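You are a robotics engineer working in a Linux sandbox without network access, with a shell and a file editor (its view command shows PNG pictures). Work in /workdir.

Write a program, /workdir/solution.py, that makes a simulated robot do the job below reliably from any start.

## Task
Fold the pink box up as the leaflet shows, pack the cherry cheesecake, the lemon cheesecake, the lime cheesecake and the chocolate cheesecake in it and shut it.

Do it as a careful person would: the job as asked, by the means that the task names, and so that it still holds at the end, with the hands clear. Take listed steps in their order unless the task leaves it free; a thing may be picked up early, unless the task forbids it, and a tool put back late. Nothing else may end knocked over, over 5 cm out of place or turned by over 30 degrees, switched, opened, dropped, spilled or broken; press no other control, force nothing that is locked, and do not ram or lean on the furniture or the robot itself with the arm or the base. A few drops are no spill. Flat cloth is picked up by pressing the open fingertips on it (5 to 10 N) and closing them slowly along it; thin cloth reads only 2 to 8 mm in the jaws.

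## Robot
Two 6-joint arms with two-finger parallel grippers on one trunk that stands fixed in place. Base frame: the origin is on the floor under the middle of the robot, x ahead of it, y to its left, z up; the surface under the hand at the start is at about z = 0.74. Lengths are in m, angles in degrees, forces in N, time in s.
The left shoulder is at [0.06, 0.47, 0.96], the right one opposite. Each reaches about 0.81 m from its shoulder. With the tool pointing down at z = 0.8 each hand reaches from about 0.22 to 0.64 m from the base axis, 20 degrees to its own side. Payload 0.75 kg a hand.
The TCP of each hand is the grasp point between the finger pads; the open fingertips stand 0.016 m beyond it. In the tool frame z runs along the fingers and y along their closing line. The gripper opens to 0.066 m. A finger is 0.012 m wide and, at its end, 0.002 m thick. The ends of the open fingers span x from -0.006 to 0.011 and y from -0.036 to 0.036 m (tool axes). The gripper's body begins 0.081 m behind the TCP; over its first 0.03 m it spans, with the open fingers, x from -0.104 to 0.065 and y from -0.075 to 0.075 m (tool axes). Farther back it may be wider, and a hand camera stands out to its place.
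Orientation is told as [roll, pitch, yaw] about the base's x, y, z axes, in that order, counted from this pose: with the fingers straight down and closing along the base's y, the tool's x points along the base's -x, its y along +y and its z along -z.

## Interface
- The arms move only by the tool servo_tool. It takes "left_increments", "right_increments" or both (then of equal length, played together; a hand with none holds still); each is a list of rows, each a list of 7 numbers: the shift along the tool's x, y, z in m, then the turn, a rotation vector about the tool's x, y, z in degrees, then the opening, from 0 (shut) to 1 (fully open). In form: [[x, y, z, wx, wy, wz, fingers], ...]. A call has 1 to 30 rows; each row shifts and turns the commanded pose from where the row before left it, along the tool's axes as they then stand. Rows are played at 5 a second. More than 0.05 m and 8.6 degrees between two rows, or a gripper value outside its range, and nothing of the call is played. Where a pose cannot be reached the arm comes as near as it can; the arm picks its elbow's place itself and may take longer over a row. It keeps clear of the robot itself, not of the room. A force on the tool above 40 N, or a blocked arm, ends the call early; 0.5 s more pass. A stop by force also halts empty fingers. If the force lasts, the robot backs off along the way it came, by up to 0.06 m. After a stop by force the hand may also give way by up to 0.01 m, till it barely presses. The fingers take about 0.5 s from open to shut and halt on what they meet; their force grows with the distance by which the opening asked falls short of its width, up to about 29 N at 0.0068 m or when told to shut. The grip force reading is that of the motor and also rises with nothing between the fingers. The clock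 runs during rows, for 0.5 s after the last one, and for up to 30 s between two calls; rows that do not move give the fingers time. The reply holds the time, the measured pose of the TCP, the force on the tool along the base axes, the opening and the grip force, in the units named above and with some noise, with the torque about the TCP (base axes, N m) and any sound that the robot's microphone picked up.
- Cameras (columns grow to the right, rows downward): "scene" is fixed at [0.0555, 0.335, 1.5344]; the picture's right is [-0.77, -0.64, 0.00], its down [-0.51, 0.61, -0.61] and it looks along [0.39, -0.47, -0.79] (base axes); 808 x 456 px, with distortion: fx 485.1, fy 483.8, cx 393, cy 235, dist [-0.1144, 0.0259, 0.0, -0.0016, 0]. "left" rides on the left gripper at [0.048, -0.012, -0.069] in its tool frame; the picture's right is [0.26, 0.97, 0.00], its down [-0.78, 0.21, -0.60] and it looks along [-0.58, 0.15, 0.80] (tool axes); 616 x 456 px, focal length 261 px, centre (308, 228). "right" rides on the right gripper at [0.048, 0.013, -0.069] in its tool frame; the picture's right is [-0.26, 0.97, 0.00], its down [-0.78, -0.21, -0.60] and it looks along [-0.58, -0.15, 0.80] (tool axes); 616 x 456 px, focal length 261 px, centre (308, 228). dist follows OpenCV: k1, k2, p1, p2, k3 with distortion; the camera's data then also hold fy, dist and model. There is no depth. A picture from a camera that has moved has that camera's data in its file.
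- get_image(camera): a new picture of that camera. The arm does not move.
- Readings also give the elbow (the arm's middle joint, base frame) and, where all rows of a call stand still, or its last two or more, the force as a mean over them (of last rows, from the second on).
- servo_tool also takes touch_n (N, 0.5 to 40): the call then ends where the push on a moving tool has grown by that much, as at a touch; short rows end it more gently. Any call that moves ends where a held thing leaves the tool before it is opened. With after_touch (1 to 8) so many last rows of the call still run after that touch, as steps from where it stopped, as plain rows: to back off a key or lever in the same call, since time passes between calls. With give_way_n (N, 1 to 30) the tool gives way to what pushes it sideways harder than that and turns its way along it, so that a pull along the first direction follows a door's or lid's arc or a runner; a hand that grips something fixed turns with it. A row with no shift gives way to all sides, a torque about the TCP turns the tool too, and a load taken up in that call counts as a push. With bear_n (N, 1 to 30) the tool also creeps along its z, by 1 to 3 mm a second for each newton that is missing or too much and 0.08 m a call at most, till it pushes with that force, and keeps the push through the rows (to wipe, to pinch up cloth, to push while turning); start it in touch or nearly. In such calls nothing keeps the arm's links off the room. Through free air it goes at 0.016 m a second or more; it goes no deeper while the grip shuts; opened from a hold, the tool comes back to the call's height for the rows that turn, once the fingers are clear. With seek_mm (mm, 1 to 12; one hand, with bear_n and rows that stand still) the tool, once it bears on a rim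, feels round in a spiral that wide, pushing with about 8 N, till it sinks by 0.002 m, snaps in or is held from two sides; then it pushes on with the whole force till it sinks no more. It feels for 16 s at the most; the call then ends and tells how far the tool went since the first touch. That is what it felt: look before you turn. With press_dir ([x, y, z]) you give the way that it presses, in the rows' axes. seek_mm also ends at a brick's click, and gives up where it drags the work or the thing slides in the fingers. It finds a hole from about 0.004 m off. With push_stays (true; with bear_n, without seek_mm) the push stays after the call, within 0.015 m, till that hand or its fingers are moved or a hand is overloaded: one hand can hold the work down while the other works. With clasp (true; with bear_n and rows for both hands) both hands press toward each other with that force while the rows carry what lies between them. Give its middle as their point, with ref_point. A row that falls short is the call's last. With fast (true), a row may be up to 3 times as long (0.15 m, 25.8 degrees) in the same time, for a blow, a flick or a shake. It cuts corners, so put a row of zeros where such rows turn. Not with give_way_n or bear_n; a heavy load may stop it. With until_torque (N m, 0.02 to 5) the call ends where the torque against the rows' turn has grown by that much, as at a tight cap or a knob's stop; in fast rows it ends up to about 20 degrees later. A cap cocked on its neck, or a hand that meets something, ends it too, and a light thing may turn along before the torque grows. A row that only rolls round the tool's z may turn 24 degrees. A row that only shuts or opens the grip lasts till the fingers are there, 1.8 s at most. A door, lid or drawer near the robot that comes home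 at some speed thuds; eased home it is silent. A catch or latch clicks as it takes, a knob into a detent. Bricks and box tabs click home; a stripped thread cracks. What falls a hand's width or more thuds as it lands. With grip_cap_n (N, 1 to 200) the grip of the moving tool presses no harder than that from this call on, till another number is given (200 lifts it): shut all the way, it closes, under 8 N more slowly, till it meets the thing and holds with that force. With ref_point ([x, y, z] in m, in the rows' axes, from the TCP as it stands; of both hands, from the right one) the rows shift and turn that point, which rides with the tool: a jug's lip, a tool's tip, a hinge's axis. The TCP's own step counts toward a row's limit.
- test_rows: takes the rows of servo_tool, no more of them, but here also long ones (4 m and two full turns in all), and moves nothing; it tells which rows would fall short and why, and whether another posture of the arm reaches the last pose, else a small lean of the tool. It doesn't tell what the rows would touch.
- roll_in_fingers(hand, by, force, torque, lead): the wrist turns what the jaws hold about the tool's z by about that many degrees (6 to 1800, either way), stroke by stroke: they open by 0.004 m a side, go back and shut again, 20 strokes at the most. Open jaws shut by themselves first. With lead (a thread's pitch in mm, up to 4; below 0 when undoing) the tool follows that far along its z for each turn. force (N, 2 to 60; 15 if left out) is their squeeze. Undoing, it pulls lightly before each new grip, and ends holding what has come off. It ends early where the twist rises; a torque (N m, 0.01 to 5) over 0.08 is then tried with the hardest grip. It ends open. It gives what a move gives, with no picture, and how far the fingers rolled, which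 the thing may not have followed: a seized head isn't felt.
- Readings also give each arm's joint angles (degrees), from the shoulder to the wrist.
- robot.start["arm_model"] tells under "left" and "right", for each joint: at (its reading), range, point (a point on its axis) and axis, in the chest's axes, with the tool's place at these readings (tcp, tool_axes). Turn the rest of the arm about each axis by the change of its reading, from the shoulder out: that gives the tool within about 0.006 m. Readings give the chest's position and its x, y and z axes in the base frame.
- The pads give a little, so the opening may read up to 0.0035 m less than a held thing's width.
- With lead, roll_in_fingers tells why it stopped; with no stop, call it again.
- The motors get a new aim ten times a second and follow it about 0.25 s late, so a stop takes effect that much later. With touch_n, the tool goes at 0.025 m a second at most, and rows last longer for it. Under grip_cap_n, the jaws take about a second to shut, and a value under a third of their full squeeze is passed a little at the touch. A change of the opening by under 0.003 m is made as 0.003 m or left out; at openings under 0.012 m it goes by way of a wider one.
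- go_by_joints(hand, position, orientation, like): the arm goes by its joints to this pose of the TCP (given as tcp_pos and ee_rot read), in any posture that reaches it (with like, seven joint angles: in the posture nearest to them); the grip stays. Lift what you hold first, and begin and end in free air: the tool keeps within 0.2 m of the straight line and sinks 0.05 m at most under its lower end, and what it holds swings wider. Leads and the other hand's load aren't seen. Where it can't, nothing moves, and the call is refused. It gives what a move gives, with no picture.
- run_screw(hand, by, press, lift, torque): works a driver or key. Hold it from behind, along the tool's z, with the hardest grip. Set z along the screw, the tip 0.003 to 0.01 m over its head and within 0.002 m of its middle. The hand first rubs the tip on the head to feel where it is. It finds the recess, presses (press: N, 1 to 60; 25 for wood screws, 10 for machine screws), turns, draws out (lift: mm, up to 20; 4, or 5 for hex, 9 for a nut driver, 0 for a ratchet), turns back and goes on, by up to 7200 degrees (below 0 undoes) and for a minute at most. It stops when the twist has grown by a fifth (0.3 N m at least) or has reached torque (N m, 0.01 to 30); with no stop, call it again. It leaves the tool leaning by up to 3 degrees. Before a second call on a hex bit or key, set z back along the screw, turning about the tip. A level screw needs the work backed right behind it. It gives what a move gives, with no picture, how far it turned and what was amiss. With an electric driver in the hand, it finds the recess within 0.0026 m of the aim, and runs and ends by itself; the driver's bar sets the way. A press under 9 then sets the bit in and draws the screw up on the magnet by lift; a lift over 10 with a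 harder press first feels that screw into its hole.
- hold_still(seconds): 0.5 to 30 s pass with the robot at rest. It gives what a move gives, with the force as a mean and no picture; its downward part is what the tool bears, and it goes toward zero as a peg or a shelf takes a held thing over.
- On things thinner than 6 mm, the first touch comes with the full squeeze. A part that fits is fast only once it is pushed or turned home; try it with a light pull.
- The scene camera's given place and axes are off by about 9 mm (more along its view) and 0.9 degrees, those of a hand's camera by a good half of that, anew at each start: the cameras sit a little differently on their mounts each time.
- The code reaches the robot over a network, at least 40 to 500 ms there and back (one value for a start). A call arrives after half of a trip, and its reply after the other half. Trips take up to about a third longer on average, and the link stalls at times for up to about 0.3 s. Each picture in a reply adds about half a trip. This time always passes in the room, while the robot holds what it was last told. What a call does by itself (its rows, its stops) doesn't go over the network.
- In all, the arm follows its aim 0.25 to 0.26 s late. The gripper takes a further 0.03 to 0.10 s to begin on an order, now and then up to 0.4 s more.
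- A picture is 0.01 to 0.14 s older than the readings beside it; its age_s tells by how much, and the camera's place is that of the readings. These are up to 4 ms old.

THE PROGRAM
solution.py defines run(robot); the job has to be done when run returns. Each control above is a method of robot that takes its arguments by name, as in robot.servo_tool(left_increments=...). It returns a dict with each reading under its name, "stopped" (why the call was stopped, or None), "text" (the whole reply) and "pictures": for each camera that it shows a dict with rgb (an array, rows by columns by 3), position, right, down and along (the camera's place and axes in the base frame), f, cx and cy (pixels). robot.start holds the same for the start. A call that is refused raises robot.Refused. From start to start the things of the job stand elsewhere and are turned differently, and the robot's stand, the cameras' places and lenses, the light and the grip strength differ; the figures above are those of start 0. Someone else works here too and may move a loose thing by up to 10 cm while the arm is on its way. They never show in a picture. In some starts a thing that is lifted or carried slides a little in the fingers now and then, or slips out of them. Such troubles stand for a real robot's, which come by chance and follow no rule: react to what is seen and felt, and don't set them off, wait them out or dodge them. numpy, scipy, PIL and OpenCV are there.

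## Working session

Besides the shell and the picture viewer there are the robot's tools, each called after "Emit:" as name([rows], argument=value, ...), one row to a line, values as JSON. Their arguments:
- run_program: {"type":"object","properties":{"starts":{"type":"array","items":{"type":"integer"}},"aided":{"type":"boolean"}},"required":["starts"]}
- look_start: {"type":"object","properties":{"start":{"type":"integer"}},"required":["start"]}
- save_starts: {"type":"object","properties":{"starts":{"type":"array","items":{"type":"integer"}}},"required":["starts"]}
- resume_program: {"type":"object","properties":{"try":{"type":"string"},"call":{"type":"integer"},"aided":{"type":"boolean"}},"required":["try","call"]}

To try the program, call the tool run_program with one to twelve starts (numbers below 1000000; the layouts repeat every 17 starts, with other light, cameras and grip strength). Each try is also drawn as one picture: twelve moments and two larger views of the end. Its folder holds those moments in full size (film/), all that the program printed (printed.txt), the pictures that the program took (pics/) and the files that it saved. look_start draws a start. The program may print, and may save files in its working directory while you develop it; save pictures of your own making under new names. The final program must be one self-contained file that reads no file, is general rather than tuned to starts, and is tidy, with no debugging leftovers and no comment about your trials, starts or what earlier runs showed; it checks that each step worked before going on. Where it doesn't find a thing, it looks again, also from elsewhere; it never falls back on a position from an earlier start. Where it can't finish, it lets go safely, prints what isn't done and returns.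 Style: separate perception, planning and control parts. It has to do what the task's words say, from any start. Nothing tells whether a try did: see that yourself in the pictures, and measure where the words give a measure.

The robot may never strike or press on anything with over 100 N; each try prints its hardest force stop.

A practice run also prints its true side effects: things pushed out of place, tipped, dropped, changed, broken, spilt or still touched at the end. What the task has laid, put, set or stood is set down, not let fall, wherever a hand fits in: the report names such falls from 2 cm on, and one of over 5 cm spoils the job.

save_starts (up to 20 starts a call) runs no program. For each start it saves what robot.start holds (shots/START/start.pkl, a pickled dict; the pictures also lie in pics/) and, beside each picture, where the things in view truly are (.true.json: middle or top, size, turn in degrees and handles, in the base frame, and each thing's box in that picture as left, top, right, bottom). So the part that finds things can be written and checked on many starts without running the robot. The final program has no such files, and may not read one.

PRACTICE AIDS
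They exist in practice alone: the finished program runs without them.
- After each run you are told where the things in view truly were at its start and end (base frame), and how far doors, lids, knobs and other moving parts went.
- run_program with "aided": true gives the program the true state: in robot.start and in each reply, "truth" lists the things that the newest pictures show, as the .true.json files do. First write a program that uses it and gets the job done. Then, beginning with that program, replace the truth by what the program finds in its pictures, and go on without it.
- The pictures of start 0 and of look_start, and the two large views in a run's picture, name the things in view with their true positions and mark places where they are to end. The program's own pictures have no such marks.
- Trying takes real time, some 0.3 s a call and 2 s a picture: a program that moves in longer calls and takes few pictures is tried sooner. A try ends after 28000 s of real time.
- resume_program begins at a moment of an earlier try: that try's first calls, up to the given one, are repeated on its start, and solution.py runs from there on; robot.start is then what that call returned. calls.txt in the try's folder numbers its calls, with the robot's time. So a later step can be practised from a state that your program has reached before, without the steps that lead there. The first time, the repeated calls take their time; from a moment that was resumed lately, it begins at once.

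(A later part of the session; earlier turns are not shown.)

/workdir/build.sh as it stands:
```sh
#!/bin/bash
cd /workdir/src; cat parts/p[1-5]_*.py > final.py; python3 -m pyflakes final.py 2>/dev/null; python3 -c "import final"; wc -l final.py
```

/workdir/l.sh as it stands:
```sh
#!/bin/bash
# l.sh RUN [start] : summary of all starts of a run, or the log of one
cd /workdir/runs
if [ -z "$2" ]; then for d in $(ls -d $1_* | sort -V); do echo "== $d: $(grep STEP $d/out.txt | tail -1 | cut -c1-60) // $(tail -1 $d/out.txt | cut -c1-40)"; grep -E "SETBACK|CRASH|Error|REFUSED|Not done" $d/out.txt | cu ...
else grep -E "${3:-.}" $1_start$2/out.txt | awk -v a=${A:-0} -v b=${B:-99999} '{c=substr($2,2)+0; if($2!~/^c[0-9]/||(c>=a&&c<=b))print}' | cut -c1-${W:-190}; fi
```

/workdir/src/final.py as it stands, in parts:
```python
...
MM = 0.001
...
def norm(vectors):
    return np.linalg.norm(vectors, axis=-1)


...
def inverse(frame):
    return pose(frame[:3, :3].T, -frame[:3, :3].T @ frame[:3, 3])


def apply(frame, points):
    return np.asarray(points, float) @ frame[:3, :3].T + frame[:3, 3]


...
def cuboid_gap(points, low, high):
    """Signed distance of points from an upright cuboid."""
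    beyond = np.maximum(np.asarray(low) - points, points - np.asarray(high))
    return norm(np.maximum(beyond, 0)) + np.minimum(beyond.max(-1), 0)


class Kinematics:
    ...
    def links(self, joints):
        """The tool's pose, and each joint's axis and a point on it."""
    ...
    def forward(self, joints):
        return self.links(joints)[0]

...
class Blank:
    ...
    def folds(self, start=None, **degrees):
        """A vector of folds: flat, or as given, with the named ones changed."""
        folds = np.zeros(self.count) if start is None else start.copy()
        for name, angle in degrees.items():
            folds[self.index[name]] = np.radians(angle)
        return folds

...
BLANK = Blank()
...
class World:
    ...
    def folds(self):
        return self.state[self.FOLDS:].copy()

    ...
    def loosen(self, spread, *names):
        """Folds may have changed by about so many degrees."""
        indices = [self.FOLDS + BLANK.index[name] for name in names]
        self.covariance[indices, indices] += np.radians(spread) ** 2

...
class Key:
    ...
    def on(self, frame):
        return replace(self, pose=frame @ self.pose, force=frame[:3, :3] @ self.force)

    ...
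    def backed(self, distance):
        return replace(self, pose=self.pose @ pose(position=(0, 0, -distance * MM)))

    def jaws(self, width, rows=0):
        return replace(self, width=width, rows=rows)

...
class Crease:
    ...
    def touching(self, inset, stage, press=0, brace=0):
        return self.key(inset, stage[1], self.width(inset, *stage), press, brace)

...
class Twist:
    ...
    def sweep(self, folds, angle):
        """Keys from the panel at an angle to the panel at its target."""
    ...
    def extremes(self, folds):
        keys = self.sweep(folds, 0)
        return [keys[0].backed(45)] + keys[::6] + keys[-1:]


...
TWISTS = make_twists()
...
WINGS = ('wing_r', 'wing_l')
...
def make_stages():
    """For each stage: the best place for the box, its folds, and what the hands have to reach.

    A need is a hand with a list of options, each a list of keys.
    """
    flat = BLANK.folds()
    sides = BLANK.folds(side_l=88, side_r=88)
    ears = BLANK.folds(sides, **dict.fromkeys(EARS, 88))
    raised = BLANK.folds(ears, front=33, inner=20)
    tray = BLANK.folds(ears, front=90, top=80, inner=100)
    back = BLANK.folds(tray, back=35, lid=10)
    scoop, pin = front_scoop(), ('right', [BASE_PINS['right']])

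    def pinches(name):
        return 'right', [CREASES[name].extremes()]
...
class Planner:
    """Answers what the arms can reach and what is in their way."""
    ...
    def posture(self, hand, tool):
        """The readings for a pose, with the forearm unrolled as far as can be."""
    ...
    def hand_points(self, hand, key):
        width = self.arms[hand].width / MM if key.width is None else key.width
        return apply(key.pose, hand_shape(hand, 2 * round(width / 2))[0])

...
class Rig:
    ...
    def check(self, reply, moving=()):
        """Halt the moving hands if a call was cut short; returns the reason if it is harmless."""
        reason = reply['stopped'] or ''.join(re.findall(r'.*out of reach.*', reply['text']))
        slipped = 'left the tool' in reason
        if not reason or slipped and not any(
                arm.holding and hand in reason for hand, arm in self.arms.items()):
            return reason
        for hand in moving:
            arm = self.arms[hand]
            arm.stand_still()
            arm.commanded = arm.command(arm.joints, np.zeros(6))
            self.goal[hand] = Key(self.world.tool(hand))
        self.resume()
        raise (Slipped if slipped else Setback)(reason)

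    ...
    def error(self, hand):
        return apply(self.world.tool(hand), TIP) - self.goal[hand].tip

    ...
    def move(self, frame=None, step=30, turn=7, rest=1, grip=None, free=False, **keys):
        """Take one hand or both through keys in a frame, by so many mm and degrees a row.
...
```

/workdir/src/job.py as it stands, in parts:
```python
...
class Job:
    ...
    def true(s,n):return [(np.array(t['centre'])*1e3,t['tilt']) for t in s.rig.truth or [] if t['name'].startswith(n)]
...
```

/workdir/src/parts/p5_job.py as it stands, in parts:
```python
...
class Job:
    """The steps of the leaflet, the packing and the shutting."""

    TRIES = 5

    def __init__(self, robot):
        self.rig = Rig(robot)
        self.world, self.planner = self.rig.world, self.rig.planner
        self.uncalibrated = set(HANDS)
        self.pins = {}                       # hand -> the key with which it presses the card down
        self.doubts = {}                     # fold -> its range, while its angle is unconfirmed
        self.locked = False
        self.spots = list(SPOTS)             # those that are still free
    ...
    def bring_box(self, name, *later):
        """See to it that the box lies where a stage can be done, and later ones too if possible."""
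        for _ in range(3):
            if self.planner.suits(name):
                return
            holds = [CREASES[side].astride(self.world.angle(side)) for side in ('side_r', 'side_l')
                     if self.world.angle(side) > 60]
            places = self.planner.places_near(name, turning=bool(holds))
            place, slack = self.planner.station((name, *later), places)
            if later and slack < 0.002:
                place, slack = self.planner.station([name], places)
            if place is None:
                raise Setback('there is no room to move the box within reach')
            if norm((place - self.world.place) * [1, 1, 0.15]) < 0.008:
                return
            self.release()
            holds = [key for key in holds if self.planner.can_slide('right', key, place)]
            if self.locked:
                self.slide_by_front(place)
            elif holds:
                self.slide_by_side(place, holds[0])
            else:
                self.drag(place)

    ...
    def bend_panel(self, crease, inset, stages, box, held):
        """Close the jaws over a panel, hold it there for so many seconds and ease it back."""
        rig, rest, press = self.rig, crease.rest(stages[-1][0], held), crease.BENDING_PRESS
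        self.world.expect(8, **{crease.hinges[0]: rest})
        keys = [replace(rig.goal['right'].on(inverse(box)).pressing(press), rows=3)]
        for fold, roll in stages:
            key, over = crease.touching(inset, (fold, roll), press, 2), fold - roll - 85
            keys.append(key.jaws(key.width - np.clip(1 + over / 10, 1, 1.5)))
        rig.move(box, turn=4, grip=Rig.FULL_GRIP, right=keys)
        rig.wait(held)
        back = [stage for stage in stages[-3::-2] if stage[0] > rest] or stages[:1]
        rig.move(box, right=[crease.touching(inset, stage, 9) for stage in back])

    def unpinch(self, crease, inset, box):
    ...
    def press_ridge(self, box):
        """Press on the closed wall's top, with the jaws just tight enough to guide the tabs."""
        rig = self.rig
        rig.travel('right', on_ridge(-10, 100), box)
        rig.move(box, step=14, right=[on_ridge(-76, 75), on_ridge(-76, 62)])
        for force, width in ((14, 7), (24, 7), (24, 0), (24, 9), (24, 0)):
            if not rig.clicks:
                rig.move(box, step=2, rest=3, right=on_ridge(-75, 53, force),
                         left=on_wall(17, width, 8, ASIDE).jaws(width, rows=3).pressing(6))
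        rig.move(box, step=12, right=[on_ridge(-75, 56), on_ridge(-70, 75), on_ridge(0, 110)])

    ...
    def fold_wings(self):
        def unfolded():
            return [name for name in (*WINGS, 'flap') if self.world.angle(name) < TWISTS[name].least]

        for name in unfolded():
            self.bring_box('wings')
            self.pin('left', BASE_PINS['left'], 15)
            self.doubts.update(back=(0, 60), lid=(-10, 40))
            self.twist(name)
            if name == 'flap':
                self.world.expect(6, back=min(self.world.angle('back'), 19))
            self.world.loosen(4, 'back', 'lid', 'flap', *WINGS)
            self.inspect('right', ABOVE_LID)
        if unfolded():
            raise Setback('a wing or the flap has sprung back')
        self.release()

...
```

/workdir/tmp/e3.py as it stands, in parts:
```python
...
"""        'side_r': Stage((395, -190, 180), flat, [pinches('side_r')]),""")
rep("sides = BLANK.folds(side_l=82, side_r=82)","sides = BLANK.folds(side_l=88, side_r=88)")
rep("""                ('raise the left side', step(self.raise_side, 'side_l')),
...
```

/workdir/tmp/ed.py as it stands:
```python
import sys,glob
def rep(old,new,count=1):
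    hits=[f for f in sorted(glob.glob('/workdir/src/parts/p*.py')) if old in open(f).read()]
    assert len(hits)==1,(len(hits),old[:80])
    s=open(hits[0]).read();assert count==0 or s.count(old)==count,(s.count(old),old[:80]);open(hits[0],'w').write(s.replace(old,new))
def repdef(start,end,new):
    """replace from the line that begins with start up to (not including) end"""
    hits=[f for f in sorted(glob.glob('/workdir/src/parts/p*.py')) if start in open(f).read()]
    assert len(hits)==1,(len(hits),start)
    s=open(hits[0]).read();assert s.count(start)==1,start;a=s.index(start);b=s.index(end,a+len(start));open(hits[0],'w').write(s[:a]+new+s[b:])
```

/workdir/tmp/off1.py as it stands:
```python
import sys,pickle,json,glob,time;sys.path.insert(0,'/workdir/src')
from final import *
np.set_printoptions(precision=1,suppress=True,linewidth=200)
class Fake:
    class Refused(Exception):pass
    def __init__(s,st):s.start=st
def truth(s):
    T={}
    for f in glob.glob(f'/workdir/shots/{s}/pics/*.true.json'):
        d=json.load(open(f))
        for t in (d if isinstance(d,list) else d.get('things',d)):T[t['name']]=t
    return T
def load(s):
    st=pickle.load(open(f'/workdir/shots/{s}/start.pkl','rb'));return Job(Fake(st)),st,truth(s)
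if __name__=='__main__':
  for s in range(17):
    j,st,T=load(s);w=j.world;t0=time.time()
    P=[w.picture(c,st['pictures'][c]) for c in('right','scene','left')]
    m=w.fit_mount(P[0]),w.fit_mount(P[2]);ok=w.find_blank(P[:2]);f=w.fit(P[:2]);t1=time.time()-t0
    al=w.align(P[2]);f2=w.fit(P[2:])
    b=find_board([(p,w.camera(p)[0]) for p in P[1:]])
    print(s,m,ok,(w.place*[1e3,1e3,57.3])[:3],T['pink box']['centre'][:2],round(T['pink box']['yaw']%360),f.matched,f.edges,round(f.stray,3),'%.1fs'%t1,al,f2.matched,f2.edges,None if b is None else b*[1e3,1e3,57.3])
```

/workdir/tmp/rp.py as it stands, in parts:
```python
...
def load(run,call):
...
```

Emit:
run_program(starts=[18,24,31], aided=true)

```text
start 18: the program ran to its end; ended at 1131 s after 432 calls; force stops 1, the hardest at 40 N; side effects: none; picture: runs/061_start18/film.png
truly, at the start (base frame, m): pink box middle [0.435, -0.234, 0.741], turned 168.0 degrees; cherry cheesecake middle [0.36, 0.087, 0.762], turned -92.0 degrees; pink box inside top [0.435, -0.236, 0.743], turned 168.0 degrees; lemon cheesecake middle [0.44, 0.085, 0.762], turned -42.0 degrees; lime cheesecake middle [0.52, 0.082, 0.762], turned 8.0 degrees; chocolate cheesecake middle [0.6, 0.079, 0.762], turned 58.0 degrees; cake board middle [0.48, 0.083, 0.745], turned -92.0 degrees; pink box right side middle [0.331, -0.212, 0.741], turned to -0.0 degrees (shut 90.0, open 0.0); pink box right front ear middle [0.353, -0.11, 0.741], turned to -0.0 degrees (shut 90.0, open 0.0); pink box right back ear middle [0.31, -0.313, 0.741], turned to 0.0 degrees (shut 90.0, open 0.0); pink box inner wall middle [0.467, -0.078, 0.741], turned to 0.0 degrees (shut 90.0, open 0.0); pink box front wall middle [0.456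, -0.132, 0.741], turned to -0.0 degrees (shut 90.0, open 0.0); pink box wall top middle [0.462, -0.105, 0.741], turned to -0.0 degrees (shut 90.0, open 0.0); pink box back wall middle [0.414, -0.336, 0.741], turned to -0.0 degrees (shut 90.0, open 0.0); pink box right lid wing middle [0.299, -0.416, 0.741], turned to 0.0 degrees (shut 90.0, open 0.0); pink box left side middle [0.539, -0.256, 0.741], turned to -0.0 degrees (shut 90.0, open 0.0)
truly, at the end (base frame, m): pink box wall top middle [0.325, -0.006, 0.791], turned to 85.9 degrees (shut 90.0, open 0.0); cake board middle [0.48, 0.083, 0.745], turned -92.0 degrees; pink box front wall middle [0.325, -0.002, 0.766], turned to 89.5 degrees (shut 90.0, open 0.0); pink box lid flap middle [0.325, -0.013, 0.772], turned to 86.4 degrees (shut 90.0, open 0.0); pink box inner wall middle [0.325, -0.009, 0.767], turned to 94.6 degrees (shut 90.0, open 0.0); pink box back wall middle [0.333, -0.162, 0.766], turned to 87.4 degrees (shut 90.0, open 0.0); pink box lid middle [0.329, -0.089, 0.791], turned to 91.9 degrees (shut 90.0, open 0.0); pink box left side middle [0.411, -0.077, 0.766], turned to 89.1 degrees (shut 90.0, open 0.0); pink box right lid wing middle [0.253, -0.09, 0.773], turned to 92.3 degrees (shut 90.0, open 0.0); pink box right side middle [0.247, -0.086, 0.766], turned to 89.1 degrees (shut 90.0, open 0.0); box leaflet middle [0.757, -0.297, 0.873], turned -96.0 degrees; cheesecloth middle [0.747, 0.145, 0.761], its own corners [[0.721, 0.132, 0.742], [0.703, 0.24, 0.765], [0.767, 0.168, 0.806], [0.818, 0.024, 0.741]], 23% lying open
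truly, parts that move: pink box right side turns from 90 (shut) to 0 (open) degrees: -0 at the start, -0 to 135.3 on the way, 89.1 at the end; pink box right front ear turns from 90 (shut) to 0 (open) degrees: -0 at the start, -1.9 to 151.3 on the way, 89.6 at the end; pink box right back ear turns from 90 (shut) to 0 (open) degrees: 0 at the start, -2 to 154.2 on the way, 89.4 at the end; pink box inner wall turns from 90 (shut) to 0 (open) degrees: 0 at the start, -0.1 to 123.7 on the way, 94.6 at the end; pink box front wall turns from 90 (shut) to 0 (open) degrees: -0 at the start, -0.9 to 90.7 on the way, 89.5 at the end; pink box wall top turns from 90 (shut) to 0 (open) degrees: -0 at the start, -0.3 to 85.9 on the way, 85.9 at the end; pink box back wall turns from 90 (shut) to 0 (open) degrees: -0 at the start, -2.4 to 90.5 on the way, 87.4 at the end; pink box right lid wing turns from 90 (shut) to 0 (open) degrees: 0 at the start, 0 to 155.7 on the way, 92.3 at the end

start 24: the program ran to its end; ended at 996 s after 417 calls; force stops 2, the hardest at 40 N; side effects: none; picture: runs/061_start24/film.png
truly, at the start (base frame, m): pink box middle [0.418, -0.184, 0.741], turned 168.0 degrees; cherry cheesecake middle [0.28, 0.096, 0.762], turned -80.0 degrees; pink box inside top [0.418, -0.186, 0.743], turned 168.0 degrees; lemon cheesecake middle [0.359, 0.109, 0.762], turned -30.0 degrees; lime cheesecake middle [0.438, 0.123, 0.762], turned 20.0 degrees; chocolate cheesecake middle [0.517, 0.136, 0.762], turned 70.0 degrees; cake board middle [0.398, 0.116, 0.745], turned -80.0 degrees; pink box right front ear middle [0.337, -0.059, 0.741], turned to -0.0 degrees (shut 90.0, open 0.0); pink box right side middle [0.315, -0.162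, 0.741], turned to -0.0 degrees (shut 90.0, open 0.0); pink box inner wall middle [0.452, -0.029, 0.741], turned to 0.0 degrees (shut 90.0, open 0.0); pink box wall top middle [0.446, -0.056, 0.741], turned to -0.0 degrees (shut 90.0, open 0.0); pink box right back ear middle [0.293, -0.263, 0.741], turned to 0.0 degrees (shut 90.0, open 0.0); pink box front wall middle [0.44, -0.083, 0.741], turned to -0.0 degrees (shut 90.0, open 0.0); pink box back wall middle [0.396, -0.286, 0.741], turned to -0.0 degrees (shut 90.0, open 0.0); pink box right lid wing middle [0.281, -0.365, 0.741], turned to 0.0 degrees (shut 90.0, open 0.0); pink box left side middle [0.522, -0.207, 0.741], turned to -0.0 degrees (shut 90.0, open 0.0)
truly, at the end (base frame, m): cake board middle [0.398, 0.116, 0.745], turned -80.0 degrees; pink box wall top middle [0.319, -0.004, 0.791], turned to 88.1 degrees (shut 90.0, open 0.0); pink box front wall middle [0.319, 0.0, 0.766], turned to 89.5 degrees (shut 90.0, open 0.0); pink box inner wall middle [0.319, -0.007, 0.767], turned to 92.4 degrees (shut 90.0, open 0.0); pink box lid flap middle [0.32, -0.012, 0.771], turned to 85.9 degrees (shut 90.0, open 0.0); pink box back wall middle [0.329, -0.16, 0.766], turned to 87.4 degrees (shut 90.0, open 0.0); pink box lid middle [0.324, -0.087, 0.791], turned to 92.4 degrees (shut 90.0, open 0.0); pink box left side middle [0.405, -0.074, 0.766], turned to 89.4 degrees (shut 90.0, open 0.0); pink box right side middle [0.242, -0.085, 0.766], turned to 89.4 degrees (shut 90.0, open 0.0); box leaflet middle [0.702, -0.244, 0.873], turned -111.0 degrees; cheesecloth middle [0.697, 0.195, 0.761], its own corners [[0.671, 0.182, 0.742], [0.653, 0.29, 0.765], [0.717, 0.218, 0.806], [0.768, 0.074, 0.741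]], 23% lying open
truly, parts that move: pink box right front ear turns from 90 (shut) to 0 (open) degrees: -0 at the start, -3.7 to 150.4 on the way, 89.6 at the end; pink box right side turns from 90 (shut) to 0 (open) degrees: -0 at the start, -0 to 136.3 on the way, 89.4 at the end; pink box inner wall turns from 90 (shut) to 0 (open) degrees: 0 at the start, -0.1 to 135.6 on the way, 92.4 at the end; pink box wall top turns from 90 (shut) to 0 (open) degrees: -0 at the start, -0.4 to 88.1 on the way, 88.1 at the end; pink box right back ear turns from 90 (shut) to 0 (open) degrees: 0 at the start, -0.9 to 154.6 on the way, 89.4 at the end; pink box front wall turns from 90 (shut) to 0 (open) degrees: -0 at the start, -1.5 to 90.6 on the way, 89.5 at the end; pink box back wall turns from 90 (shut) to 0 (open) degrees: -0 at the start, -2.4 to 90.5 on the way, 87.4 at the end; pink box right lid wing turns from 90 (shut) to 0 (open) degrees: 0 at the start, 0 to 155.9 on the way, 92.3 at the end

start 31: the program ran to its end; ended at 1360 s after 521 calls; force stops 1, the hardest at 40 N; side effects: none; picture: runs/061_start31/film.png
truly, at the start (base frame, m): pink box middle [0.36, -0.215, 0.741], turned 167.0 degrees; cherry cheesecake middle [0.533, -0.002, 0.762], turned 63.0 degrees; pink box inside top [0.359, -0.216, 0.743], turned 167.0 degrees; lemon cheesecake middle [0.461, 0.034, 0.762], turned 113.0 degrees; lime cheesecake middle [0.39, 0.069, 0.762], turned 163.0 degrees; chocolate cheesecake middle [0.318, 0.105, 0.762], turned -147.0 degrees; cake board middle [0.425, 0.052, 0.745], turned 63.0 degrees; pink box inner wall middle [0.397, -0.06, 0.741], turned to 0.0 degrees (shut 90.0, open 0.0); pink box wall top middle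 [0.39, -0.087, 0.741], turned to -0.0 degrees (shut 90.0, open 0.0); pink box back wall middle [0.336, -0.316, 0.741], turned to -0.0 degrees (shut 90.0, open 0.0); pink box left side middle [0.463, -0.24, 0.741], turned to -0.0 degrees (shut 90.0, open 0.0); pink box left back ear middle [0.439, -0.34, 0.741], turned to 0.0 degrees (shut 90.0, open 0.0); pink box front wall middle [0.384, -0.114, 0.741], turned to -0.0 degrees (shut 90.0, open 0.0); pink box right side middle [0.256, -0.19, 0.741], turned to -0.0 degrees (shut 90.0, open 0.0); pink box right front ear middle [0.281, -0.088, 0.741], turned to -0.0 degrees (shut 90.0, open 0.0); pink box right back ear middle [0.233, -0.29, 0.741], turned to 0.0 degrees (shut 90.0, open 0.0)
truly, at the end (base frame, m): cake board middle [0.425, 0.052, 0.745], turned 63.0 degrees; pink box wall top middle [0.303, -0.021, 0.791], turned to 87.6 degrees (shut 90.0, open 0.0); pink box front wall middle [0.302, -0.017, 0.766], turned to 89.5 degrees (shut 90.0, open 0.0); pink box inner wall middle [0.303, -0.024, 0.767], turned to 92.9 degrees (shut 90.0, open 0.0); pink box lid flap middle [0.303, -0.028, 0.771], turned to 85.9 degrees (shut 90.0, open 0.0); pink box back wall middle [0.311, -0.177, 0.766], turned to 87.4 degrees (shut 90.0, open 0.0); pink box lid middle [0.307, -0.104, 0.791], turned to 92.3 degrees (shut 90.0, open 0.0); pink box left side middle [0.388, -0.092, 0.766], turned to 89.2 degrees (shut 90.0, open 0.0); box leaflet middle [0.686, -0.302, 0.873], turned -98.0 degrees; pink box right lid wing middle [0.231, -0.104, 0.772], turned to 92.4 degrees (shut 90.0, open 0.0); pink box right side middle [0.225, -0.101, 0.766], turned to 89.2 degrees (shut 90.0, open 0.0); cheesecloth middle [0.697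, 0.095, 0.761], its own corners [[0.671, 0.082, 0.742], [0.653, 0.19, 0.765], [0.717, 0.118, 0.806], [0.768, -0.026, 0.741]], 23% lying open
truly, parts that move: pink box inner wall turns from 90 (shut) to 0 (open) degrees: 0 at the start, 0 to 128.4 on the way, 92.9 at the end; pink box wall top turns from 90 (shut) to 0 (open) degrees: -0 at the start, -0.4 to 87.6 on the way, 87.6 at the end; pink box back wall turns from 90 (shut) to 0 (open) degrees: -0 at the start, -2.7 to 90.5 on the way, 87.4 at the end; pink box left side turns from 90 (shut) to 0 (open) degrees: -0 at the start, -0 to 140.1 on the way, 89.2 at the end; pink box left back ear turns from 90 (shut) to 0 (open) degrees: 0 at the start, -11.5 to 152.1 on the way, 89.5 at the end; pink box front wall turns from 90 (shut) to 0 (open) degrees: -0 at the start, -1.2 to 90.5 on the way, 89.5 at the end; pink box right side turns from 90 (shut) to 0 (open) degrees: -0 at the start, -0 to 135.9 on the way, 89.2 at the end; pink box right front ear turns from 90 (shut) to 0 (open) degrees: -0 at the start, -2.9 to 150.8 on the way, 89.6 at the end
```

```bash
cd /workdir; W=230 ./l.sh 061
```

```text
== 061_start18: 1017 c396 STEP shut the box 09:26:39 cpu 61 // 1131 c432 END 09:29:12 cpu 66
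 278 c111 SETBACK raise the two sides : stopped in row 2 (right hand): the force on the tool passed its limit at 40 N (the readings are from after the stop); the commanded pose is now the measured one @ raise_sides:2228 crease_up:
 821 c303 SETBACK fold the wings and the flap : the box is not as it was last seen @ fold_wings:2397 twist:2234 aim:1951 glance:1944
== 061_start24:  892 c383 STEP shut the box 09:24:08 cpu 58 //  996 c417 END 09:27:17 cpu 64
 134 c61 SETBACK raise the two sides : stopped in row 2 (right hand): the force on the tool passed its limit at 40 N (the readings are from after the stop); the commanded pose is now the measured one @ raise_sides:2228 crease_up:2
 186 c75 SETBACK raise the two sides : stopped in row 2 (right hand): the force on the tool passed its limit at 40 N (the readings are from after the stop); the commanded pose is now the measured one @ raise_sides:2228 crease_up:2
== 061_start31: 1239 c483 STEP shut the box 09:31:19 cpu 73 // 1360 c521 END 09:34:42 cpu 78
 406 c153 SETBACK raise the two sides : stopped in row 2 (right hand): the force on the tool passed its limit at 40 N (the readings are from after the stop); the commanded pose is now the measured one @ raise_sides:2228 crease_up:
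 550 c205 SETBACK fold the four ears : right hand out of reach, approached as far as the arm can: row 1 (row 1: the arm would meet the robot's body; short by 0.01 m and 1.0 degrees) @ fold_ears:2257 twist:2236 approach:1869 move:1
 584 c221 SETBACK fold the four ears : right hand out of reach, approached as far as the arm can: row 1 (row 1: the arm would meet the robot's body; short by 0.007 m and 1.0 degrees) @ fold_ears:2257 twist:2236 approach:1869 move:
```

```bash
cd /workdir; python3 -c "
import cv2,numpy as np
ims=[cv2.imread(f'runs/061_start{s}/film.png')[620:980,0:640] for s in (18,24,31)]
ims.append(cv2.resize(cv2.imread('runs/061_start18/v0303.jpg'),(640,360)))
cv2.imwrite('tmp/m1.png',np.vstack([np.hstack(ims[:2]),np.hstack(ims[2:])]))"; F='s/ \| T.*OFF/ OFF/; s/ \| T.*//; s/raise_sides\.|crease_up\.//g'; A=100 B=112 W=170 ./l.sh 061 18 | sed -E "$F"; A=54 B=62 W=170 ./l.sh 061 24| sed -E "$F"; A=301 B=303 ./l.sh 061 18 see
```

```text
 257 c100     m inspect.go_to_view.travel r tip [-0 61 172] err [-0 1 2] F [3 2 -1] w64.8 sq0
 257 c101   see inspect r ok 175/200 s0.000 c4087 0.4s E[406 -190 180] sR31 sL82
 261 c102     m pinch.travel r tip [92 1 52] err [-1 1 -1] F [-1 -0 2] w64.8 sq0
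 261 c103   see pinch.glance r ok 110/119 s0.000 c7210 0.1s E[406 -190 180] sR31 sL82
 263 c104     m pinch.stand.approach r tip [93 -1 9] err [-1 -1 -0] F [-2 -1 2] w64.8 sq0
 265 c105     m pinch.stand r tip [94 0 2] err [1 0 -0] F [-0 1 7] w64.8 sq0
 269 c106     m pinch.bend_panel r tip [73 1 7] err [5 1 -1] F [9 4 14] w14.1 sq0
 272 c108   ! pinch.bend_panel.play stopped in row 2 (right hand): the force on the tool passed its limit at 40 N (the readings are from after the stop); the commanded po
 274 c110     m pinch.bend_panel r tip [75 -0 12] err [-0 0 -0] F [-5 -3 -2] w26.6 sq1
 278 c111     m pinch.unpinch r tip [91 1 72] err [2 1 -1] F [1 1 -4] w55.9 sq0
 278 c111 SETBACK raise the two sides : stopped in row 2 (right hand): the force on the tool passed its limit at 40 N (the readings are from after the stop); the commande
 278 c111 PRINT raise the two sides: stopped in row 2 (right hand): the force on the tool passed its limit at 40 N (the readings are from after the stop); the commanded p
 280 c112     m recover.let_go r tip [80 1 132] err [1 1 -0] F [-1 1 -3] w65.9 sq0
  92 c54     m pinch.stand.approach r tip [-80 0 13] err [0 0 0] F [4 5 1] w65.5 sq0
  93 c55     m pinch.stand r tip [-83 -2 7] err [-3 -2 1] F [2 1 8] w65.5 sq0
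  97 c56     m pinch.bend_panel r tip [-61 -1 10] err [-2 1 -1] F [-6 -3 10] w20.2 sq1
 129 c58   ! pinch.bend_panel.play stopped in row 2 (right hand): the force on the tool passed its limit at 40 N (the readings are from after the stop); the commanded pos
 131 c60     m pinch.bend_panel r tip [-63 -2 14] err [-0 0 -0] F [1 1 2] w30.7 sq0
 134 c61     m pinch.unpinch r tip [-79 -2 83] err [0 -0 -2] F [0 1 -3] w65.1 sq0
 134 c61 SETBACK raise the two sides : stopped in row 2 (right hand): the force on the tool passed its limit at 40 N (the readings are from after the stop); the commanded
 134 c61 PRINT raise the two sides: stopped in row 2 (right hand): the force on the tool passed its limit at 40 N (the readings are from after the stop); the commanded po
 136 c62     m recover.let_go r tip [-52 -2 138] err [1 1 -1] F [-3 -4 -1] w65.1 sq0
 815 c301   see fold_wings.inspect r ok 124/133 s0.000 c1316 1.1s E[328 -121 192] sR88 sL90 bR91 bL91 fR90 fL90 wR95 wL95 F91 T76 I102 B33 L12 P-8 | T[330 -117 192]
 821 c303   see twist.aim.glance r BAD 87/146 s0.103 c497 0.3s E[328 -121 192] sR88 sL90 bR91 bL91 fR90 fL90 wR95 wL95 F91 T76 I102 B33 L12 P-8 | T[330 -117 192]
 821 c303 SETBACK fold the wings and the flap : the box is not as it was last seen @ fold_wings:2397 twist:2234 aim:1951 glance:1944
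 821 c303 PRINT fold the wings and the flap: the box is not as it was last seen
```

View /workdir/tmp/m1.png

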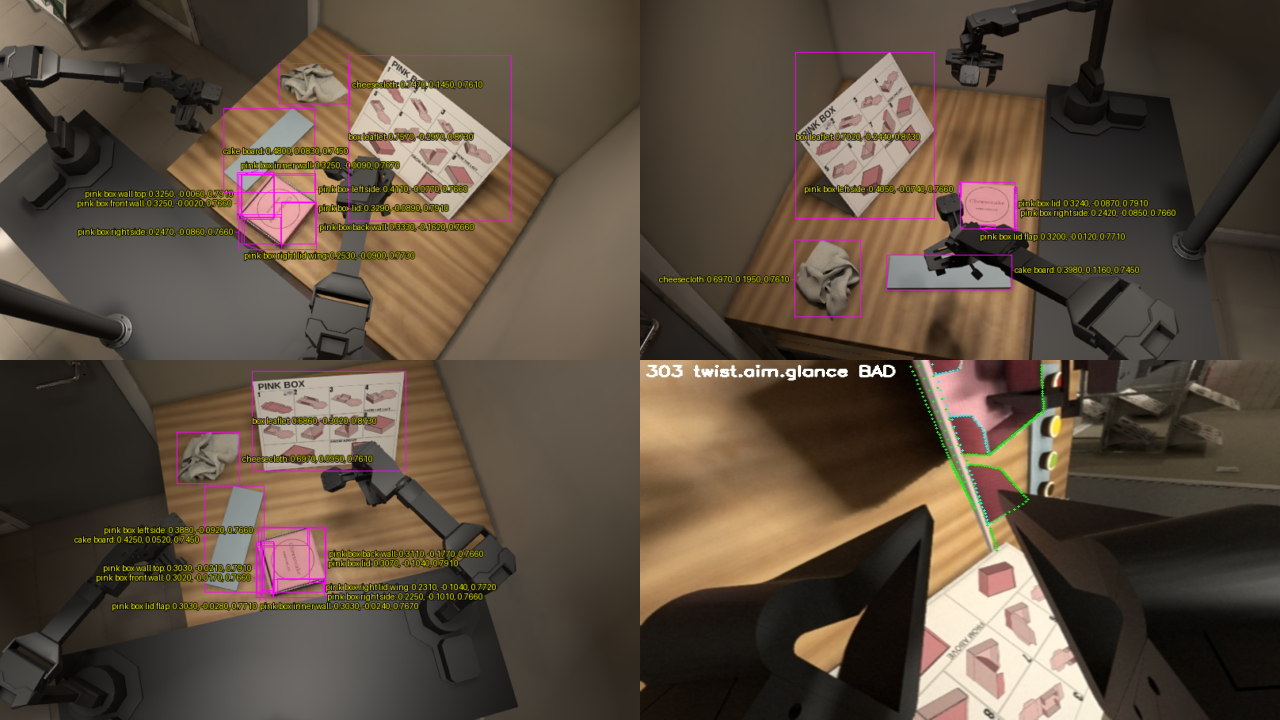

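```bash
cd /workdir; F='s/ \| T.*OFF/ OFF/; s/ \| T.*//; s/raise_sides\.|crease_up\.//g'; for s in 18 24 31; do grep STEP runs/061_start$s/out.txt | awk '{printf "%s/%s ", $1, $(NF-2)}'; echo; done; A=160 B=240 W=170 ./l.sh 061 31 'station|see|!|twist.travel|twist.approach'| sed -E "$F" | cut -c1-150; for s in 18 24 31; do grep -E "lock|probe|click" runs/061_start$s/out.txt | grep -v " r tip" | cut -c1-120; done
```

```text
0/08:56:49 18/08:57:16 338/09:05:52 487/09:10:59 590/09:13:55 660/09:16:19 702/09:17:33 872/09:22:47 925/09:24:11 956/09:24:59 987/09:25:52 1017/09:26:39 
0/08:56:48 22/08:57:24 319/09:05:35 457/09:10:28 538/09:12:54 607/09:15:22 643/09:16:33 753/09:20:11 815/09:21:59 839/09:22:40 864/09:23:23 892/09:24:08 
0/08:56:46 20/08:57:17 412/09:07:33 645/09:15:03 806/09:19:06 894/09:22:14 937/09:23:32 1090/09:27:54 1152/09:29:04 1180/09:29:44 1209/09:30:28 1239/09:31:19 
 422 c160   see slide_by_side.aim.glance r ok 128/149 s0.000 c4667 0.2s E[409 -215 178] sR80 sL85
 435 c166   see bring_box.slide_by_side.inspect r ok 182/186 s0.000 c3700 0.2s E[350 -205 183] sR81 sL84
 439 c168   see pin.aim.glance l ok 218/246 s0.000 c3452 0.3s E[351 -208 183] sR81 sL84
 452 c171     m fold_ears.twist.travel r tip [-88 -104 66] err [1 2 -3] F [4 4 1] w26.0 sq0
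 452 c172   see twist.aim.glance r ok 129/148 s0.000 c3996 0.2s E[353 -209 183] sR81 sL83
 455 c173     m fold_ears.twist.approach r tip [-86 -120 26] err [-1 1 -1] F [5 4 2] w26.0 sq0
 478 c178     m fold_ears.twist.travel r tip [-91 115 71] err [-1 1 0] F [-5 -2 -2] w26.0 sq0
 478 c179   see twist.aim.glance r ok 85/140 s0.041 c5028 0.2s E[352 -210 183] sR81 sL84 fL90 OFF fL84
 480 c180     m fold_ears.twist.approach r tip [-83 122 26] err [1 1 -1] F [-2 -1 1] w26.0 sq0
 504 c187   see pin.aim.glance l ok 128/152 s0.000 c4247 0.3s E[350 -210 183] sR80 sL84 bL89 fL87
 516 c192     m fold_ears.twist.travel r tip [96 114 73] err [2 1 2] F [-3 -3 -2] w26.0 sq0
 516 c193   see twist.aim.glance r ok 98/113 s0.022 c3933 0.1s E[350 -211 183] sR81 sL84 bL90 fL87
 519 c194     m fold_ears.twist.approach r tip [88 120 26] err [2 -1 -1] F [-1 -1 2] w26.0 sq0
 520 c195     m fold_ears.twist.approach r tip [88 120 26] err [1 -1 -1] F [3 1 -1] w26.0 sq0
 543 c200     m fold_ears.twist.travel r tip [92 -107 69] err [-1 -2 1] F [2 3 1] w26.0 sq0
 543 c201   see twist.aim.glance r ok 96/120 s0.001 c2944 0.1s E[351 -210 183] sR80 sL84 bR90 bL89 fL88 OFF fL84
 546 c202     m fold_ears.twist.approach r tip [85 -123 28] err [-2 -2 2] F [1 2 3] w26.0 sq0
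 547 c203   ! twist.approach.play right hand out of reach, approached as far as the arm can: row 1 (row 1: the arm would meet the robot's body; short 
 550 c205     m fold_ears.twist.approach r tip [84 -123 28] err [0 0 -0] F [-2 -2 5] w26.0 sq0
 562 c210   see recover.inspect r ok 213/254 s0.000 c3364 1.2s E[350 -210 183] sR81 sL85 bR90 bL90 fL87
 568 c212   see pin.aim.glance l ok 133/158 s0.000 c4244 0.2s E[351 -211 183] sR81 sL84 bR90 bL90 fL87
 578 c216     m fold_ears.twist.travel r tip [92 -104 69] err [-1 1 0] F [-1 -1 2] w26.0 sq0
 578 c217   see twist.aim.glance r ok 98/115 s0.001 c3012 0.2s E[350 -211 183] sR80 sL84 bR90 bL90 fL84
 580 c218     m fold_ears.twist.approach r tip [86 -123 27] err [-1 -2 1] F [3 3 3] w26.0 sq0
 582 c219   ! twist.approach.play right hand out of reach, approached as far as the arm can: row 1 (row 1: the arm would meet the robot's body; short 
 584 c221     m fold_ears.twist.approach r tip [86 -124 28] err [0 -1 0] F [-1 -1 2] w26.0 sq0
 597 c226   see recover.inspect r ok 208/256 s0.000 c3364 0.2s E[350 -211 183] sR81 sL85 bR90 bL90 fL84
 601 c228   see pin.aim.glance l ok 133/150 s0.000 c4290 0.2s E[350 -211 183] sR81 sL84 bR90 bL90 fL84
 610 c231     m fold_ears.twist.travel r tip [95 -106 67] err [2 0 -2] F [-1 -1 2] w26.0 sq0
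 610 c232   see twist.aim.glance r ok 95/115 s0.001 c2933 0.1s E[350 -211 183] sR80 sL84 bR90 bL90 fL84
 612 c233     m fold_ears.twist.approach r tip [86 -123 27] err [-1 -2 0] F [2 4 3] w26.0 sq0
 614 c234     m fold_ears.twist.approach r tip [86 -122 27] err [-1 -1 0] F [-3 -4 2] w26.0 sq0
 618 c229   station ['lock'] [360 -88 182] 8 0.2s
 624 c231     m roll_front.lock l tip [28 -68 35] err [-2 8 15] F [6 -6 13] w10.4 sq24
 624 c232       probe sR87 sL87 bR90 bL89 fR90 F90 T48 I123
 639 c236     m roll_front.lock.press_ridge l tip [26 -69 24] err [-4 6 7] F [-1 5 9] w8.9 sq8
 641 c237   ! lock.press_ridge.play heard: click, click
 641 c237     m roll_front.lock.press_ridge l tip [26 -69 23] err [-4 7 6] F [-1 5 10] w8.9 sq8
 647 c239     m roll_front.lock l tip [28 -75 78] err [-2 0 1] F [1 0 -3] w28.1 sq0
 647 c240       probe sR89 sL89 bR90 bL89 fR90 F90 T79 I100
 566 c234   station ['lock'] [352 -87 183] 12 0.2s
 572 c236     m roll_front.lock l tip [28 -74 27] err [-2 2 7] F [5 -9 9] w11.1 sq25
 572 c237       probe sR90 sL90 bR90 bL89 fR90 F91 T44 I127
 585 c241     m roll_front.lock.press_ridge l tip [26 -72 25] err [-4 4 8] F [2 -5 14] w8.6 sq12
 587 c242     m roll_front.lock.press_ridge l tip [26 -72 23] err [-4 4 6] F [1 -1 11] w8.8 sq13
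 589 c243   ! lock.press_ridge.play heard: click, click
 589 c243     m roll_front.lock.press_ridge l tip [26 -72 23] err [-4 4 6] F [0 -1 13] w8.4 sq33
 595 c245     m roll_front.lock l tip [29 -75 78] err [-1 0 1] F [0 1 -2] w28.3 sq0
 595 c246       probe sR90 sL90 bR90 bL88 fR90 F90 T79 I100
 835 c320   station ['lock'] [345 -97 183] 6 0.3s
 850 c328     m roll_front.lock l tip [30 -76 21] err [-0 0 1] F [3 -6 1] w8.3 sq27
 850 c329       probe sR88 sL88 bR90 bL88 fR90 F90 T60 I120 B-3
 865 c333     m roll_front.lock.press_ridge l tip [29 -75 20] err [-1 1 3] F [1 -5 11] w8.5 sq10
 867 c334     m roll_front.lock.press_ridge l tip [28 -75 18] err [-2 1 1] F [0 -3 9] w9.0 sq10
 869 c335     m roll_front.lock.press_ridge l tip [28 -74 18] err [-2 1 1] F [0 -3 9] w8.5 sq28
 874 c336   ! lock.press_ridge.play heard: click, click
 874 c336     m roll_front.lock.press_ridge l tip [28 -75 18] err [-2 1 1] F [0 -1 -0] w12.5 sq0
 880 c338     m roll_front.lock l tip [29 -76 79] err [-1 -0 2] F [0 -0 -4] w27.8 sq0
 880 c339       probe sR89 sL89 bR90 bL88 fR90 F90 T82 I97
```

```bash
cd /workdir; grep station runs/061_start31/out.txt | cut -c1-100; cat > tmp/r6.py <<'EOF'
from rp import *
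w,p,a,k,tr=load('061_31',217)
P=Planner(w);tw=TWISTS['front_ear_r']
for nm,key in [('grip',tw.key(w.folds).jaws(26))]+[(str(i),k.jaws(2)) for i,k in enumerate(tw.sweep(w.folds,0)[:8:2])]:
    key=key.on(w.box);pts=P.hand_points('right',key);g=cuboid_gap(pts,*P.STAND)
    q=P.posture('right',key.pose);rd=w.arms['right'].kinematics.forward(q);p2=apply(rd@inverse(key.pose),pts);g2=cuboid_gap(p2,*P.STAND)
    L=w.arms['right'].kinematics.links(q)[2]
    print(nm,'%.0f'%(g.min()*1e3),(pts[g.argmin()]*1e3).round(),(apply(inverse(key.pose),pts[g.argmin()])*1e3).round(),'read %.0f'%(g2.min()*1e3),'wrist',(L[4]*1e3).round(),'elbow',(L[2]*1e3).round(),np.degrees(q).round())
EOF
cd tmp; python3 r6.py; grep -rh "would meet" ../runs/*/out.txt | sed -E 's/.*! ([a-z_.]+) .*(would meet[^;]*).*/\1 \2/' | sort | uniq -c | sort -rn | head
```

```text
  74 c37   station ('side_l',) [405 -226 167] 14 0.2s
 235 c82   station ('side_r',) [380 -214 180] 12 0.2s
 335 c132   station ('side_r',) [380 -214 180] 12 0.2s
 412 c157   station ('ears', 'front', 'roll') [350 -204 183] 11 3.7s
 673 c255   station ('front', 'roll') [350 -204 183] 16 0.6s
 755 c292   station ('front', 'roll') [350 -204 183] 16 0.6s
 835 c320   station ['lock'] [345 -97 183] 6 0.3s
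 937 c361   station ('wings',) [325 -118 192] 13 2.4s
1090 c412   station ('pack',) [310 -95 183] 13 0.2s
grip 3 [ 175. -158.  836.] [ 28.  75. -81.] read 5 wrist [ 233. -172.  968.] elbow [ 146. -322. 1213.] [ 60.  23. 122.  16.  16. -49.]
0 16 [ 187. -156.  847.] [ 28.  75. -81.] read 17 wrist [ 261. -171.  971.] elbow [ 159. -322. 1209.] [ 56.  24. 118.  29.  24. -60.]
1 15 [ 186. -138.  847.] [ 28.  75. -81.] read 17 wrist [ 255. -171.  970.] elbow [ 156. -322. 1210.] [ 57.  24. 119.  20.  20. -38.]
2 16 [ 188. -120.  847.] [ 28.  75. -81.] read 18 wrist [ 249. -169.  970.] elbow [ 153. -321. 1210.] [ 58.  24. 119.   4.  18.  -9.]
3 21 [ 195. -103.  847.] [ 28.  75. -81.] read 22 wrist [ 244. -165.  970.] elbow [ 151. -319. 1210.] [ 59.  24. 119. -13.  18.  21.]
      2 twist.approach.play would meet the robot's body
      1 lock.push_inner_wall.play would meet the other arm
      1  645 c271 SETBACK roll the inner wall over the ears : right hand out of reach, approached as far as the arm can: row 4 (row 4: the arm would meet the other arm; short by 0.004 m and 0.0 degrees) @ roll_front:2278 lock:2303 push_inner_wall:2327 move:1810 play:1787 check:1721
      1  645 c271 PRINT roll the inner wall over the ears: right hand out of reach, approached as far as the arm can: row 4 (row 4: the arm would meet the other arm; short by 0.004 m and 0.0 degrees)
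      1  584 c221 SETBACK fold the four ears : right hand out of reach, approached as far as the arm can: row 1 (row 1: the arm would meet the robot's body; short by 0.007 m and 1.0 degrees) @ fold_ears:2257 twist:2236 approach:1869 move:1826 play:1803 check:1737
      1  584 c221 PRINT fold the four ears: right hand out of reach, approached as far as the arm can: row 1 (row 1: the arm would meet the robot's body; short by 0.007 m and 1.0 degrees)
      1  550 c205 SETBACK fold the four ears : right hand out of reach, approached as far as the arm can: row 1 (row 1: the arm would meet the robot's body; short by 0.01 m and 1.0 degrees) @ fold_ears:2257 twist:2236 approach:1869 move:1826 play:1803 check:1737
      1  550 c205 PRINT fold the four ears: right hand out of reach, approached as far as the arm can: row 1 (row 1: the arm would meet the robot's body; short by 0.01 m and 1.0 degrees)
      1   ! 75.1 ["right hand out of reach, approached as far as the arm can: row 2 (row 2: the arm would meet the robot's body; short by 0.005 m and 0.0 degrees)"]
```

```bash
cd /workdir; cat > tmp/e66.py <<'EOF'
from ed import *
rep("""        keys = self.sweep(folds, 0)
        return [keys[0].backed(45)] + keys[::6] + keys[-1:]
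""","""        keys = self.sweep(folds, 0)
        return [self.key(folds).backed(45), self.key(folds)] + keys[6::6] + keys[-1:]
""")
rep("sides = BLANK.folds(side_l=88, side_r=88)","sides = BLANK.folds(side_l=82, side_r=82)")
rep("raise (Slipped if slipped else Setback)(reason)","raise (Slipped if slipped else Unreachable if 'out of reach' in reason else Setback)(reason)")
rep("""        for _ in range(3):
            if norm(self.error(hand)) < tolerance * MM:
                break
            self.arms[hand].aim = self.arms[hand].joints
            self.move(free=True, **{hand: self.goal[hand]})
""","""        with contextlib.suppress(Unreachable):
            for _ in range(3):
                if norm(self.error(hand)) > tolerance * MM:
                    self.arms[hand].aim = self.arms[hand].joints
                    self.move(free=True, **{hand: self.goal[hand]})
""")
rep("""        back = [stage for stage in stages[-3::-2] if stage[0] > rest] or stages[:1]
        rig.move(box, right=[crease.touching(inset, stage, 9) for stage in back])
""","""
        # The jaws answer a row sooner than the arm, so they are told a row later.
        back = [crease.touching(inset, stage, 7) for stage in stages[::-1]
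                if stage[0] > rest or stage is stages[-1]]
        rig.move(box, right=[key.jaws(last.width) for last, key in zip(back, back[1:])] + back[-1:])
""")
rep("for force, width in ((14, 7), (24, 7), (24, 0), (24, 9), (24, 0)):","for force, width in ((14, 7), (24, 7), (24, 9), (24, 0), *[(26, 10), (26, 0)] * 3):")
rep("world.loosen(4, 'back', 'lid', 'flap', *WINGS)","world.loosen(4, 'back', 'lid', name)")
rep("    TRIES = 5\n","    TRIES = 8\n")
EOF
cd tmp; python3 e66.py; cd ..; ./build.sh; cd tmp; time python3 t3.py "range(17)" 2>&1 | cut -c1-260
```

```text
2566 final.py
0 side_l ok side_r ok ears(365 -180 176|12) front ok roll ok lock(373 -72 176|16) back ok wings(325 -118 192|13) pack(325 -83 183|17) 11s
1 side_l ok side_r ok ears(380 -192 183|11) front ok roll ok lock(374 -68 183|13) back ok wings(325 -118 192|13) pack(325 -83 183|17) 8s
2 side_l ok side_r ok ears*(380 -204 183|12) front(320 -228 183|8) roll ok lock(314 -104 183|10) back(355 -118 185|9) wings ok pack(310 -107 183|8) 12s
3 side_l(405 -166 195|14) side_r ok ears(365 -180 176|12) front ok roll ok lock(373 -72 176|16) back ok wings(325 -118 192|13) pack(325 -83 183|17) 12s
4 side_l ok side_r ok ears(380 -192 183|11) front ok roll ok lock(374 -76 183|12) back ok wings(325 -118 192|13) pack(325 -83 183|17) 9s
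5 side_l(405 -226 184|15) side_r ok ears ok front(320 -216 183|9) roll ok lock(314 -108 183|9) back ok wings(325 -130 192|14) pack(310 -107 183|8) 9s
6 side_l ok side_r ok ears(365 -204 183|5) front ok roll ok lock(359 -88 183|7) back(355 -118 185|9) wings ok pack(325 -95 183|11) 10s
7 side_l ok side_r ok ears(365 -180 176|12) front ok roll ok lock(373 -72 176|16) back ok wings(325 -118 192|13) pack(325 -83 183|17) 9s
8 side_l(405 -178 194|13) side_r ok ears(365 -180 176|12) front ok roll ok lock(373 -72 176|16) back ok wings(325 -118 192|13) pack(325 -83 183|17) 10s
9 side_l ok side_r ok ears(365 -180 176|12) front ok roll ok lock(373 -72 176|16) back ok wings(325 -118 192|13) pack(325 -83 183|17) 12s
10 side_l ok side_r ok ears*(410 -228 183|13) front*(320 -240 197|7) roll(365 -192 176|14) lock NONE back*(385 -118 199|7) wings(325 -142 192|15) pack(295 -131 190|-6) 28s
11 side_l ok side_r ok ears(365 -180 176|12) front ok roll ok lock(373 -72 176|16) back ok wings(325 -118 192|13) pack(325 -83 183|17) 11s
12 side_l(405 -190 168|55) side_r ok ears(365 -180 176|12) front ok roll ok lock(373 -72 176|16) back ok wings(325 -118 192|13) pack(325 -83 183|17) 11s
13 side_l ok side_r ok ears(365 -180 176|12) front ok roll ok lock(373 -72 176|16) back ok wings(325 -118 192|13) pack(325 -83 183|17) 11s
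14 side_l ok side_r(380 -226 180|15) ears ok front(350 -204 183|13) roll ok lock(344 -96 183|4) back ok wings(325 -118 192|13) pack(310 -95 183|14) 5s
15 side_l(360 -190 205|-9) side_r(395 -202 180|23) ears ok front(335 -216 183|9) roll ok lock(329 -92 183|14) back(355 -118 185|9) wings ok pack(310 -95 183|14) 10s
16 side_l ok side_r ok ears(365 -180 176|12) front ok roll ok lock(373 -72 176|16) back ok wings(325 -118 192|13) pack(325 -83 183|17) 12s
real	3m11.779s
user	3m11.833s
sys	0m0.092s
```

```bash
cd /workdir/tmp; cat t3.py; python3 - <<'EOF'
import json,glob
for s in (2,5,6,10,14,15):
    for f in glob.glob(f'/workdir/shots/{s}/pics/*scene*.true.json'):
        d=json.load(open(f));d=d if isinstance(d,list) else d.get('things',d)
        print(s,[(t['name'][:8],[round(x*1e3) for x in t['centre'][:2]],t['yaw']) for t in d if t['name'] in('cake board','pink box','box leaflet','cherry cheesecake')])
EOF
```

```text
from off1 import *
BOARD={2:(415,56,-84),6:(434,82,-78),9:(467,135,-108),10:(407,68,114),12:(500,128,-97)}
def setup(s):
    j,st,T=load(s);w=j.world
    b=BOARD.get(s) or (*np.array(T['cake board']['centre'][:2])*1e3,T['cake board']['yaw'])
    w.board=np.array([b[0]/1e3,b[1]/1e3,np.radians(b[2]+90)])
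    w.cakes={f:apply(on_table(w.board),(d/1e3,0,0.0335)) for f,d in zip(FLAVOURS,(-120,-40,40,120))}
    w.state[w.PLACE]=*T['pink box']['centre'][:2],np.radians(T['pink box']['yaw']%360)
    j.rig.arms['left'].joints=np.radians([-40,18,83,0,80,43])*np.sign(j.rig.arms['left'].joints[0]*0+1)*[-1,1,1,1,1,1] if s==12 else j.rig.arms['left'].joints
    return j
if __name__=='__main__':
  for s in eval(sys.argv[1]):
    j=setup(s);w=j.world;P=j.planner;o=[];t0=time.time()
    for names in(['side_l'],['side_r'],['ears','front','roll'],['front','roll'],['roll'],['lock'],['back','wings'],['wings'],['pack']):
        n=names[0];w.state[w.FOLDS:]=STAGES[n].folds
        if P.suits(n) and n!='lock':o.append(n+' ok');continue
        pl=P.places_near(n,n!='side_l')
        if n=='lock':pl=P.places_ahead('lock')
        p,sl=P.station(names,pl);tag=''
        if len(names)>1 and sl<0.002:p,sl=P.station(names[:1],pl);tag='*'
        if p is None:o.append(n+' NONE');continue
        w.state[w.PLACE]=p;o.append('%s%s(%.0f %.0f %.0f|%.0f)'%(n,tag,*p*[1e3,1e3,57.3],sl*1e3))
    print(s,' '.join(o),'%.0fs'%(time.time()-t0),flush=True)
2 [('pink box', [412, -209], 155.0), ('cherry c', [296, 44], -84.0)]
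5 [('pink box', [499, -268], -176.0), ('cherry c', [295, 59], -99.0), ('cake boa', [413, 40], -99.0)]
6 [('pink box', [414, -237], 155.0), ('cherry c', [317, 56], -78.0)]
10 [('pink box', [397, -239], 168.0), ('cherry c', [517, 116], 114.0)]
14 [('pink box', [360, -215], 167.0), ('cherry c', [533, -2], 63.0), ('cake boa', [425, 52], 63.0)]
15 [('pink box', [420, -208], -155.0), ('cherry c', [296, 58], -85.0), ('cake boa', [416, 68], -85.0)]
```

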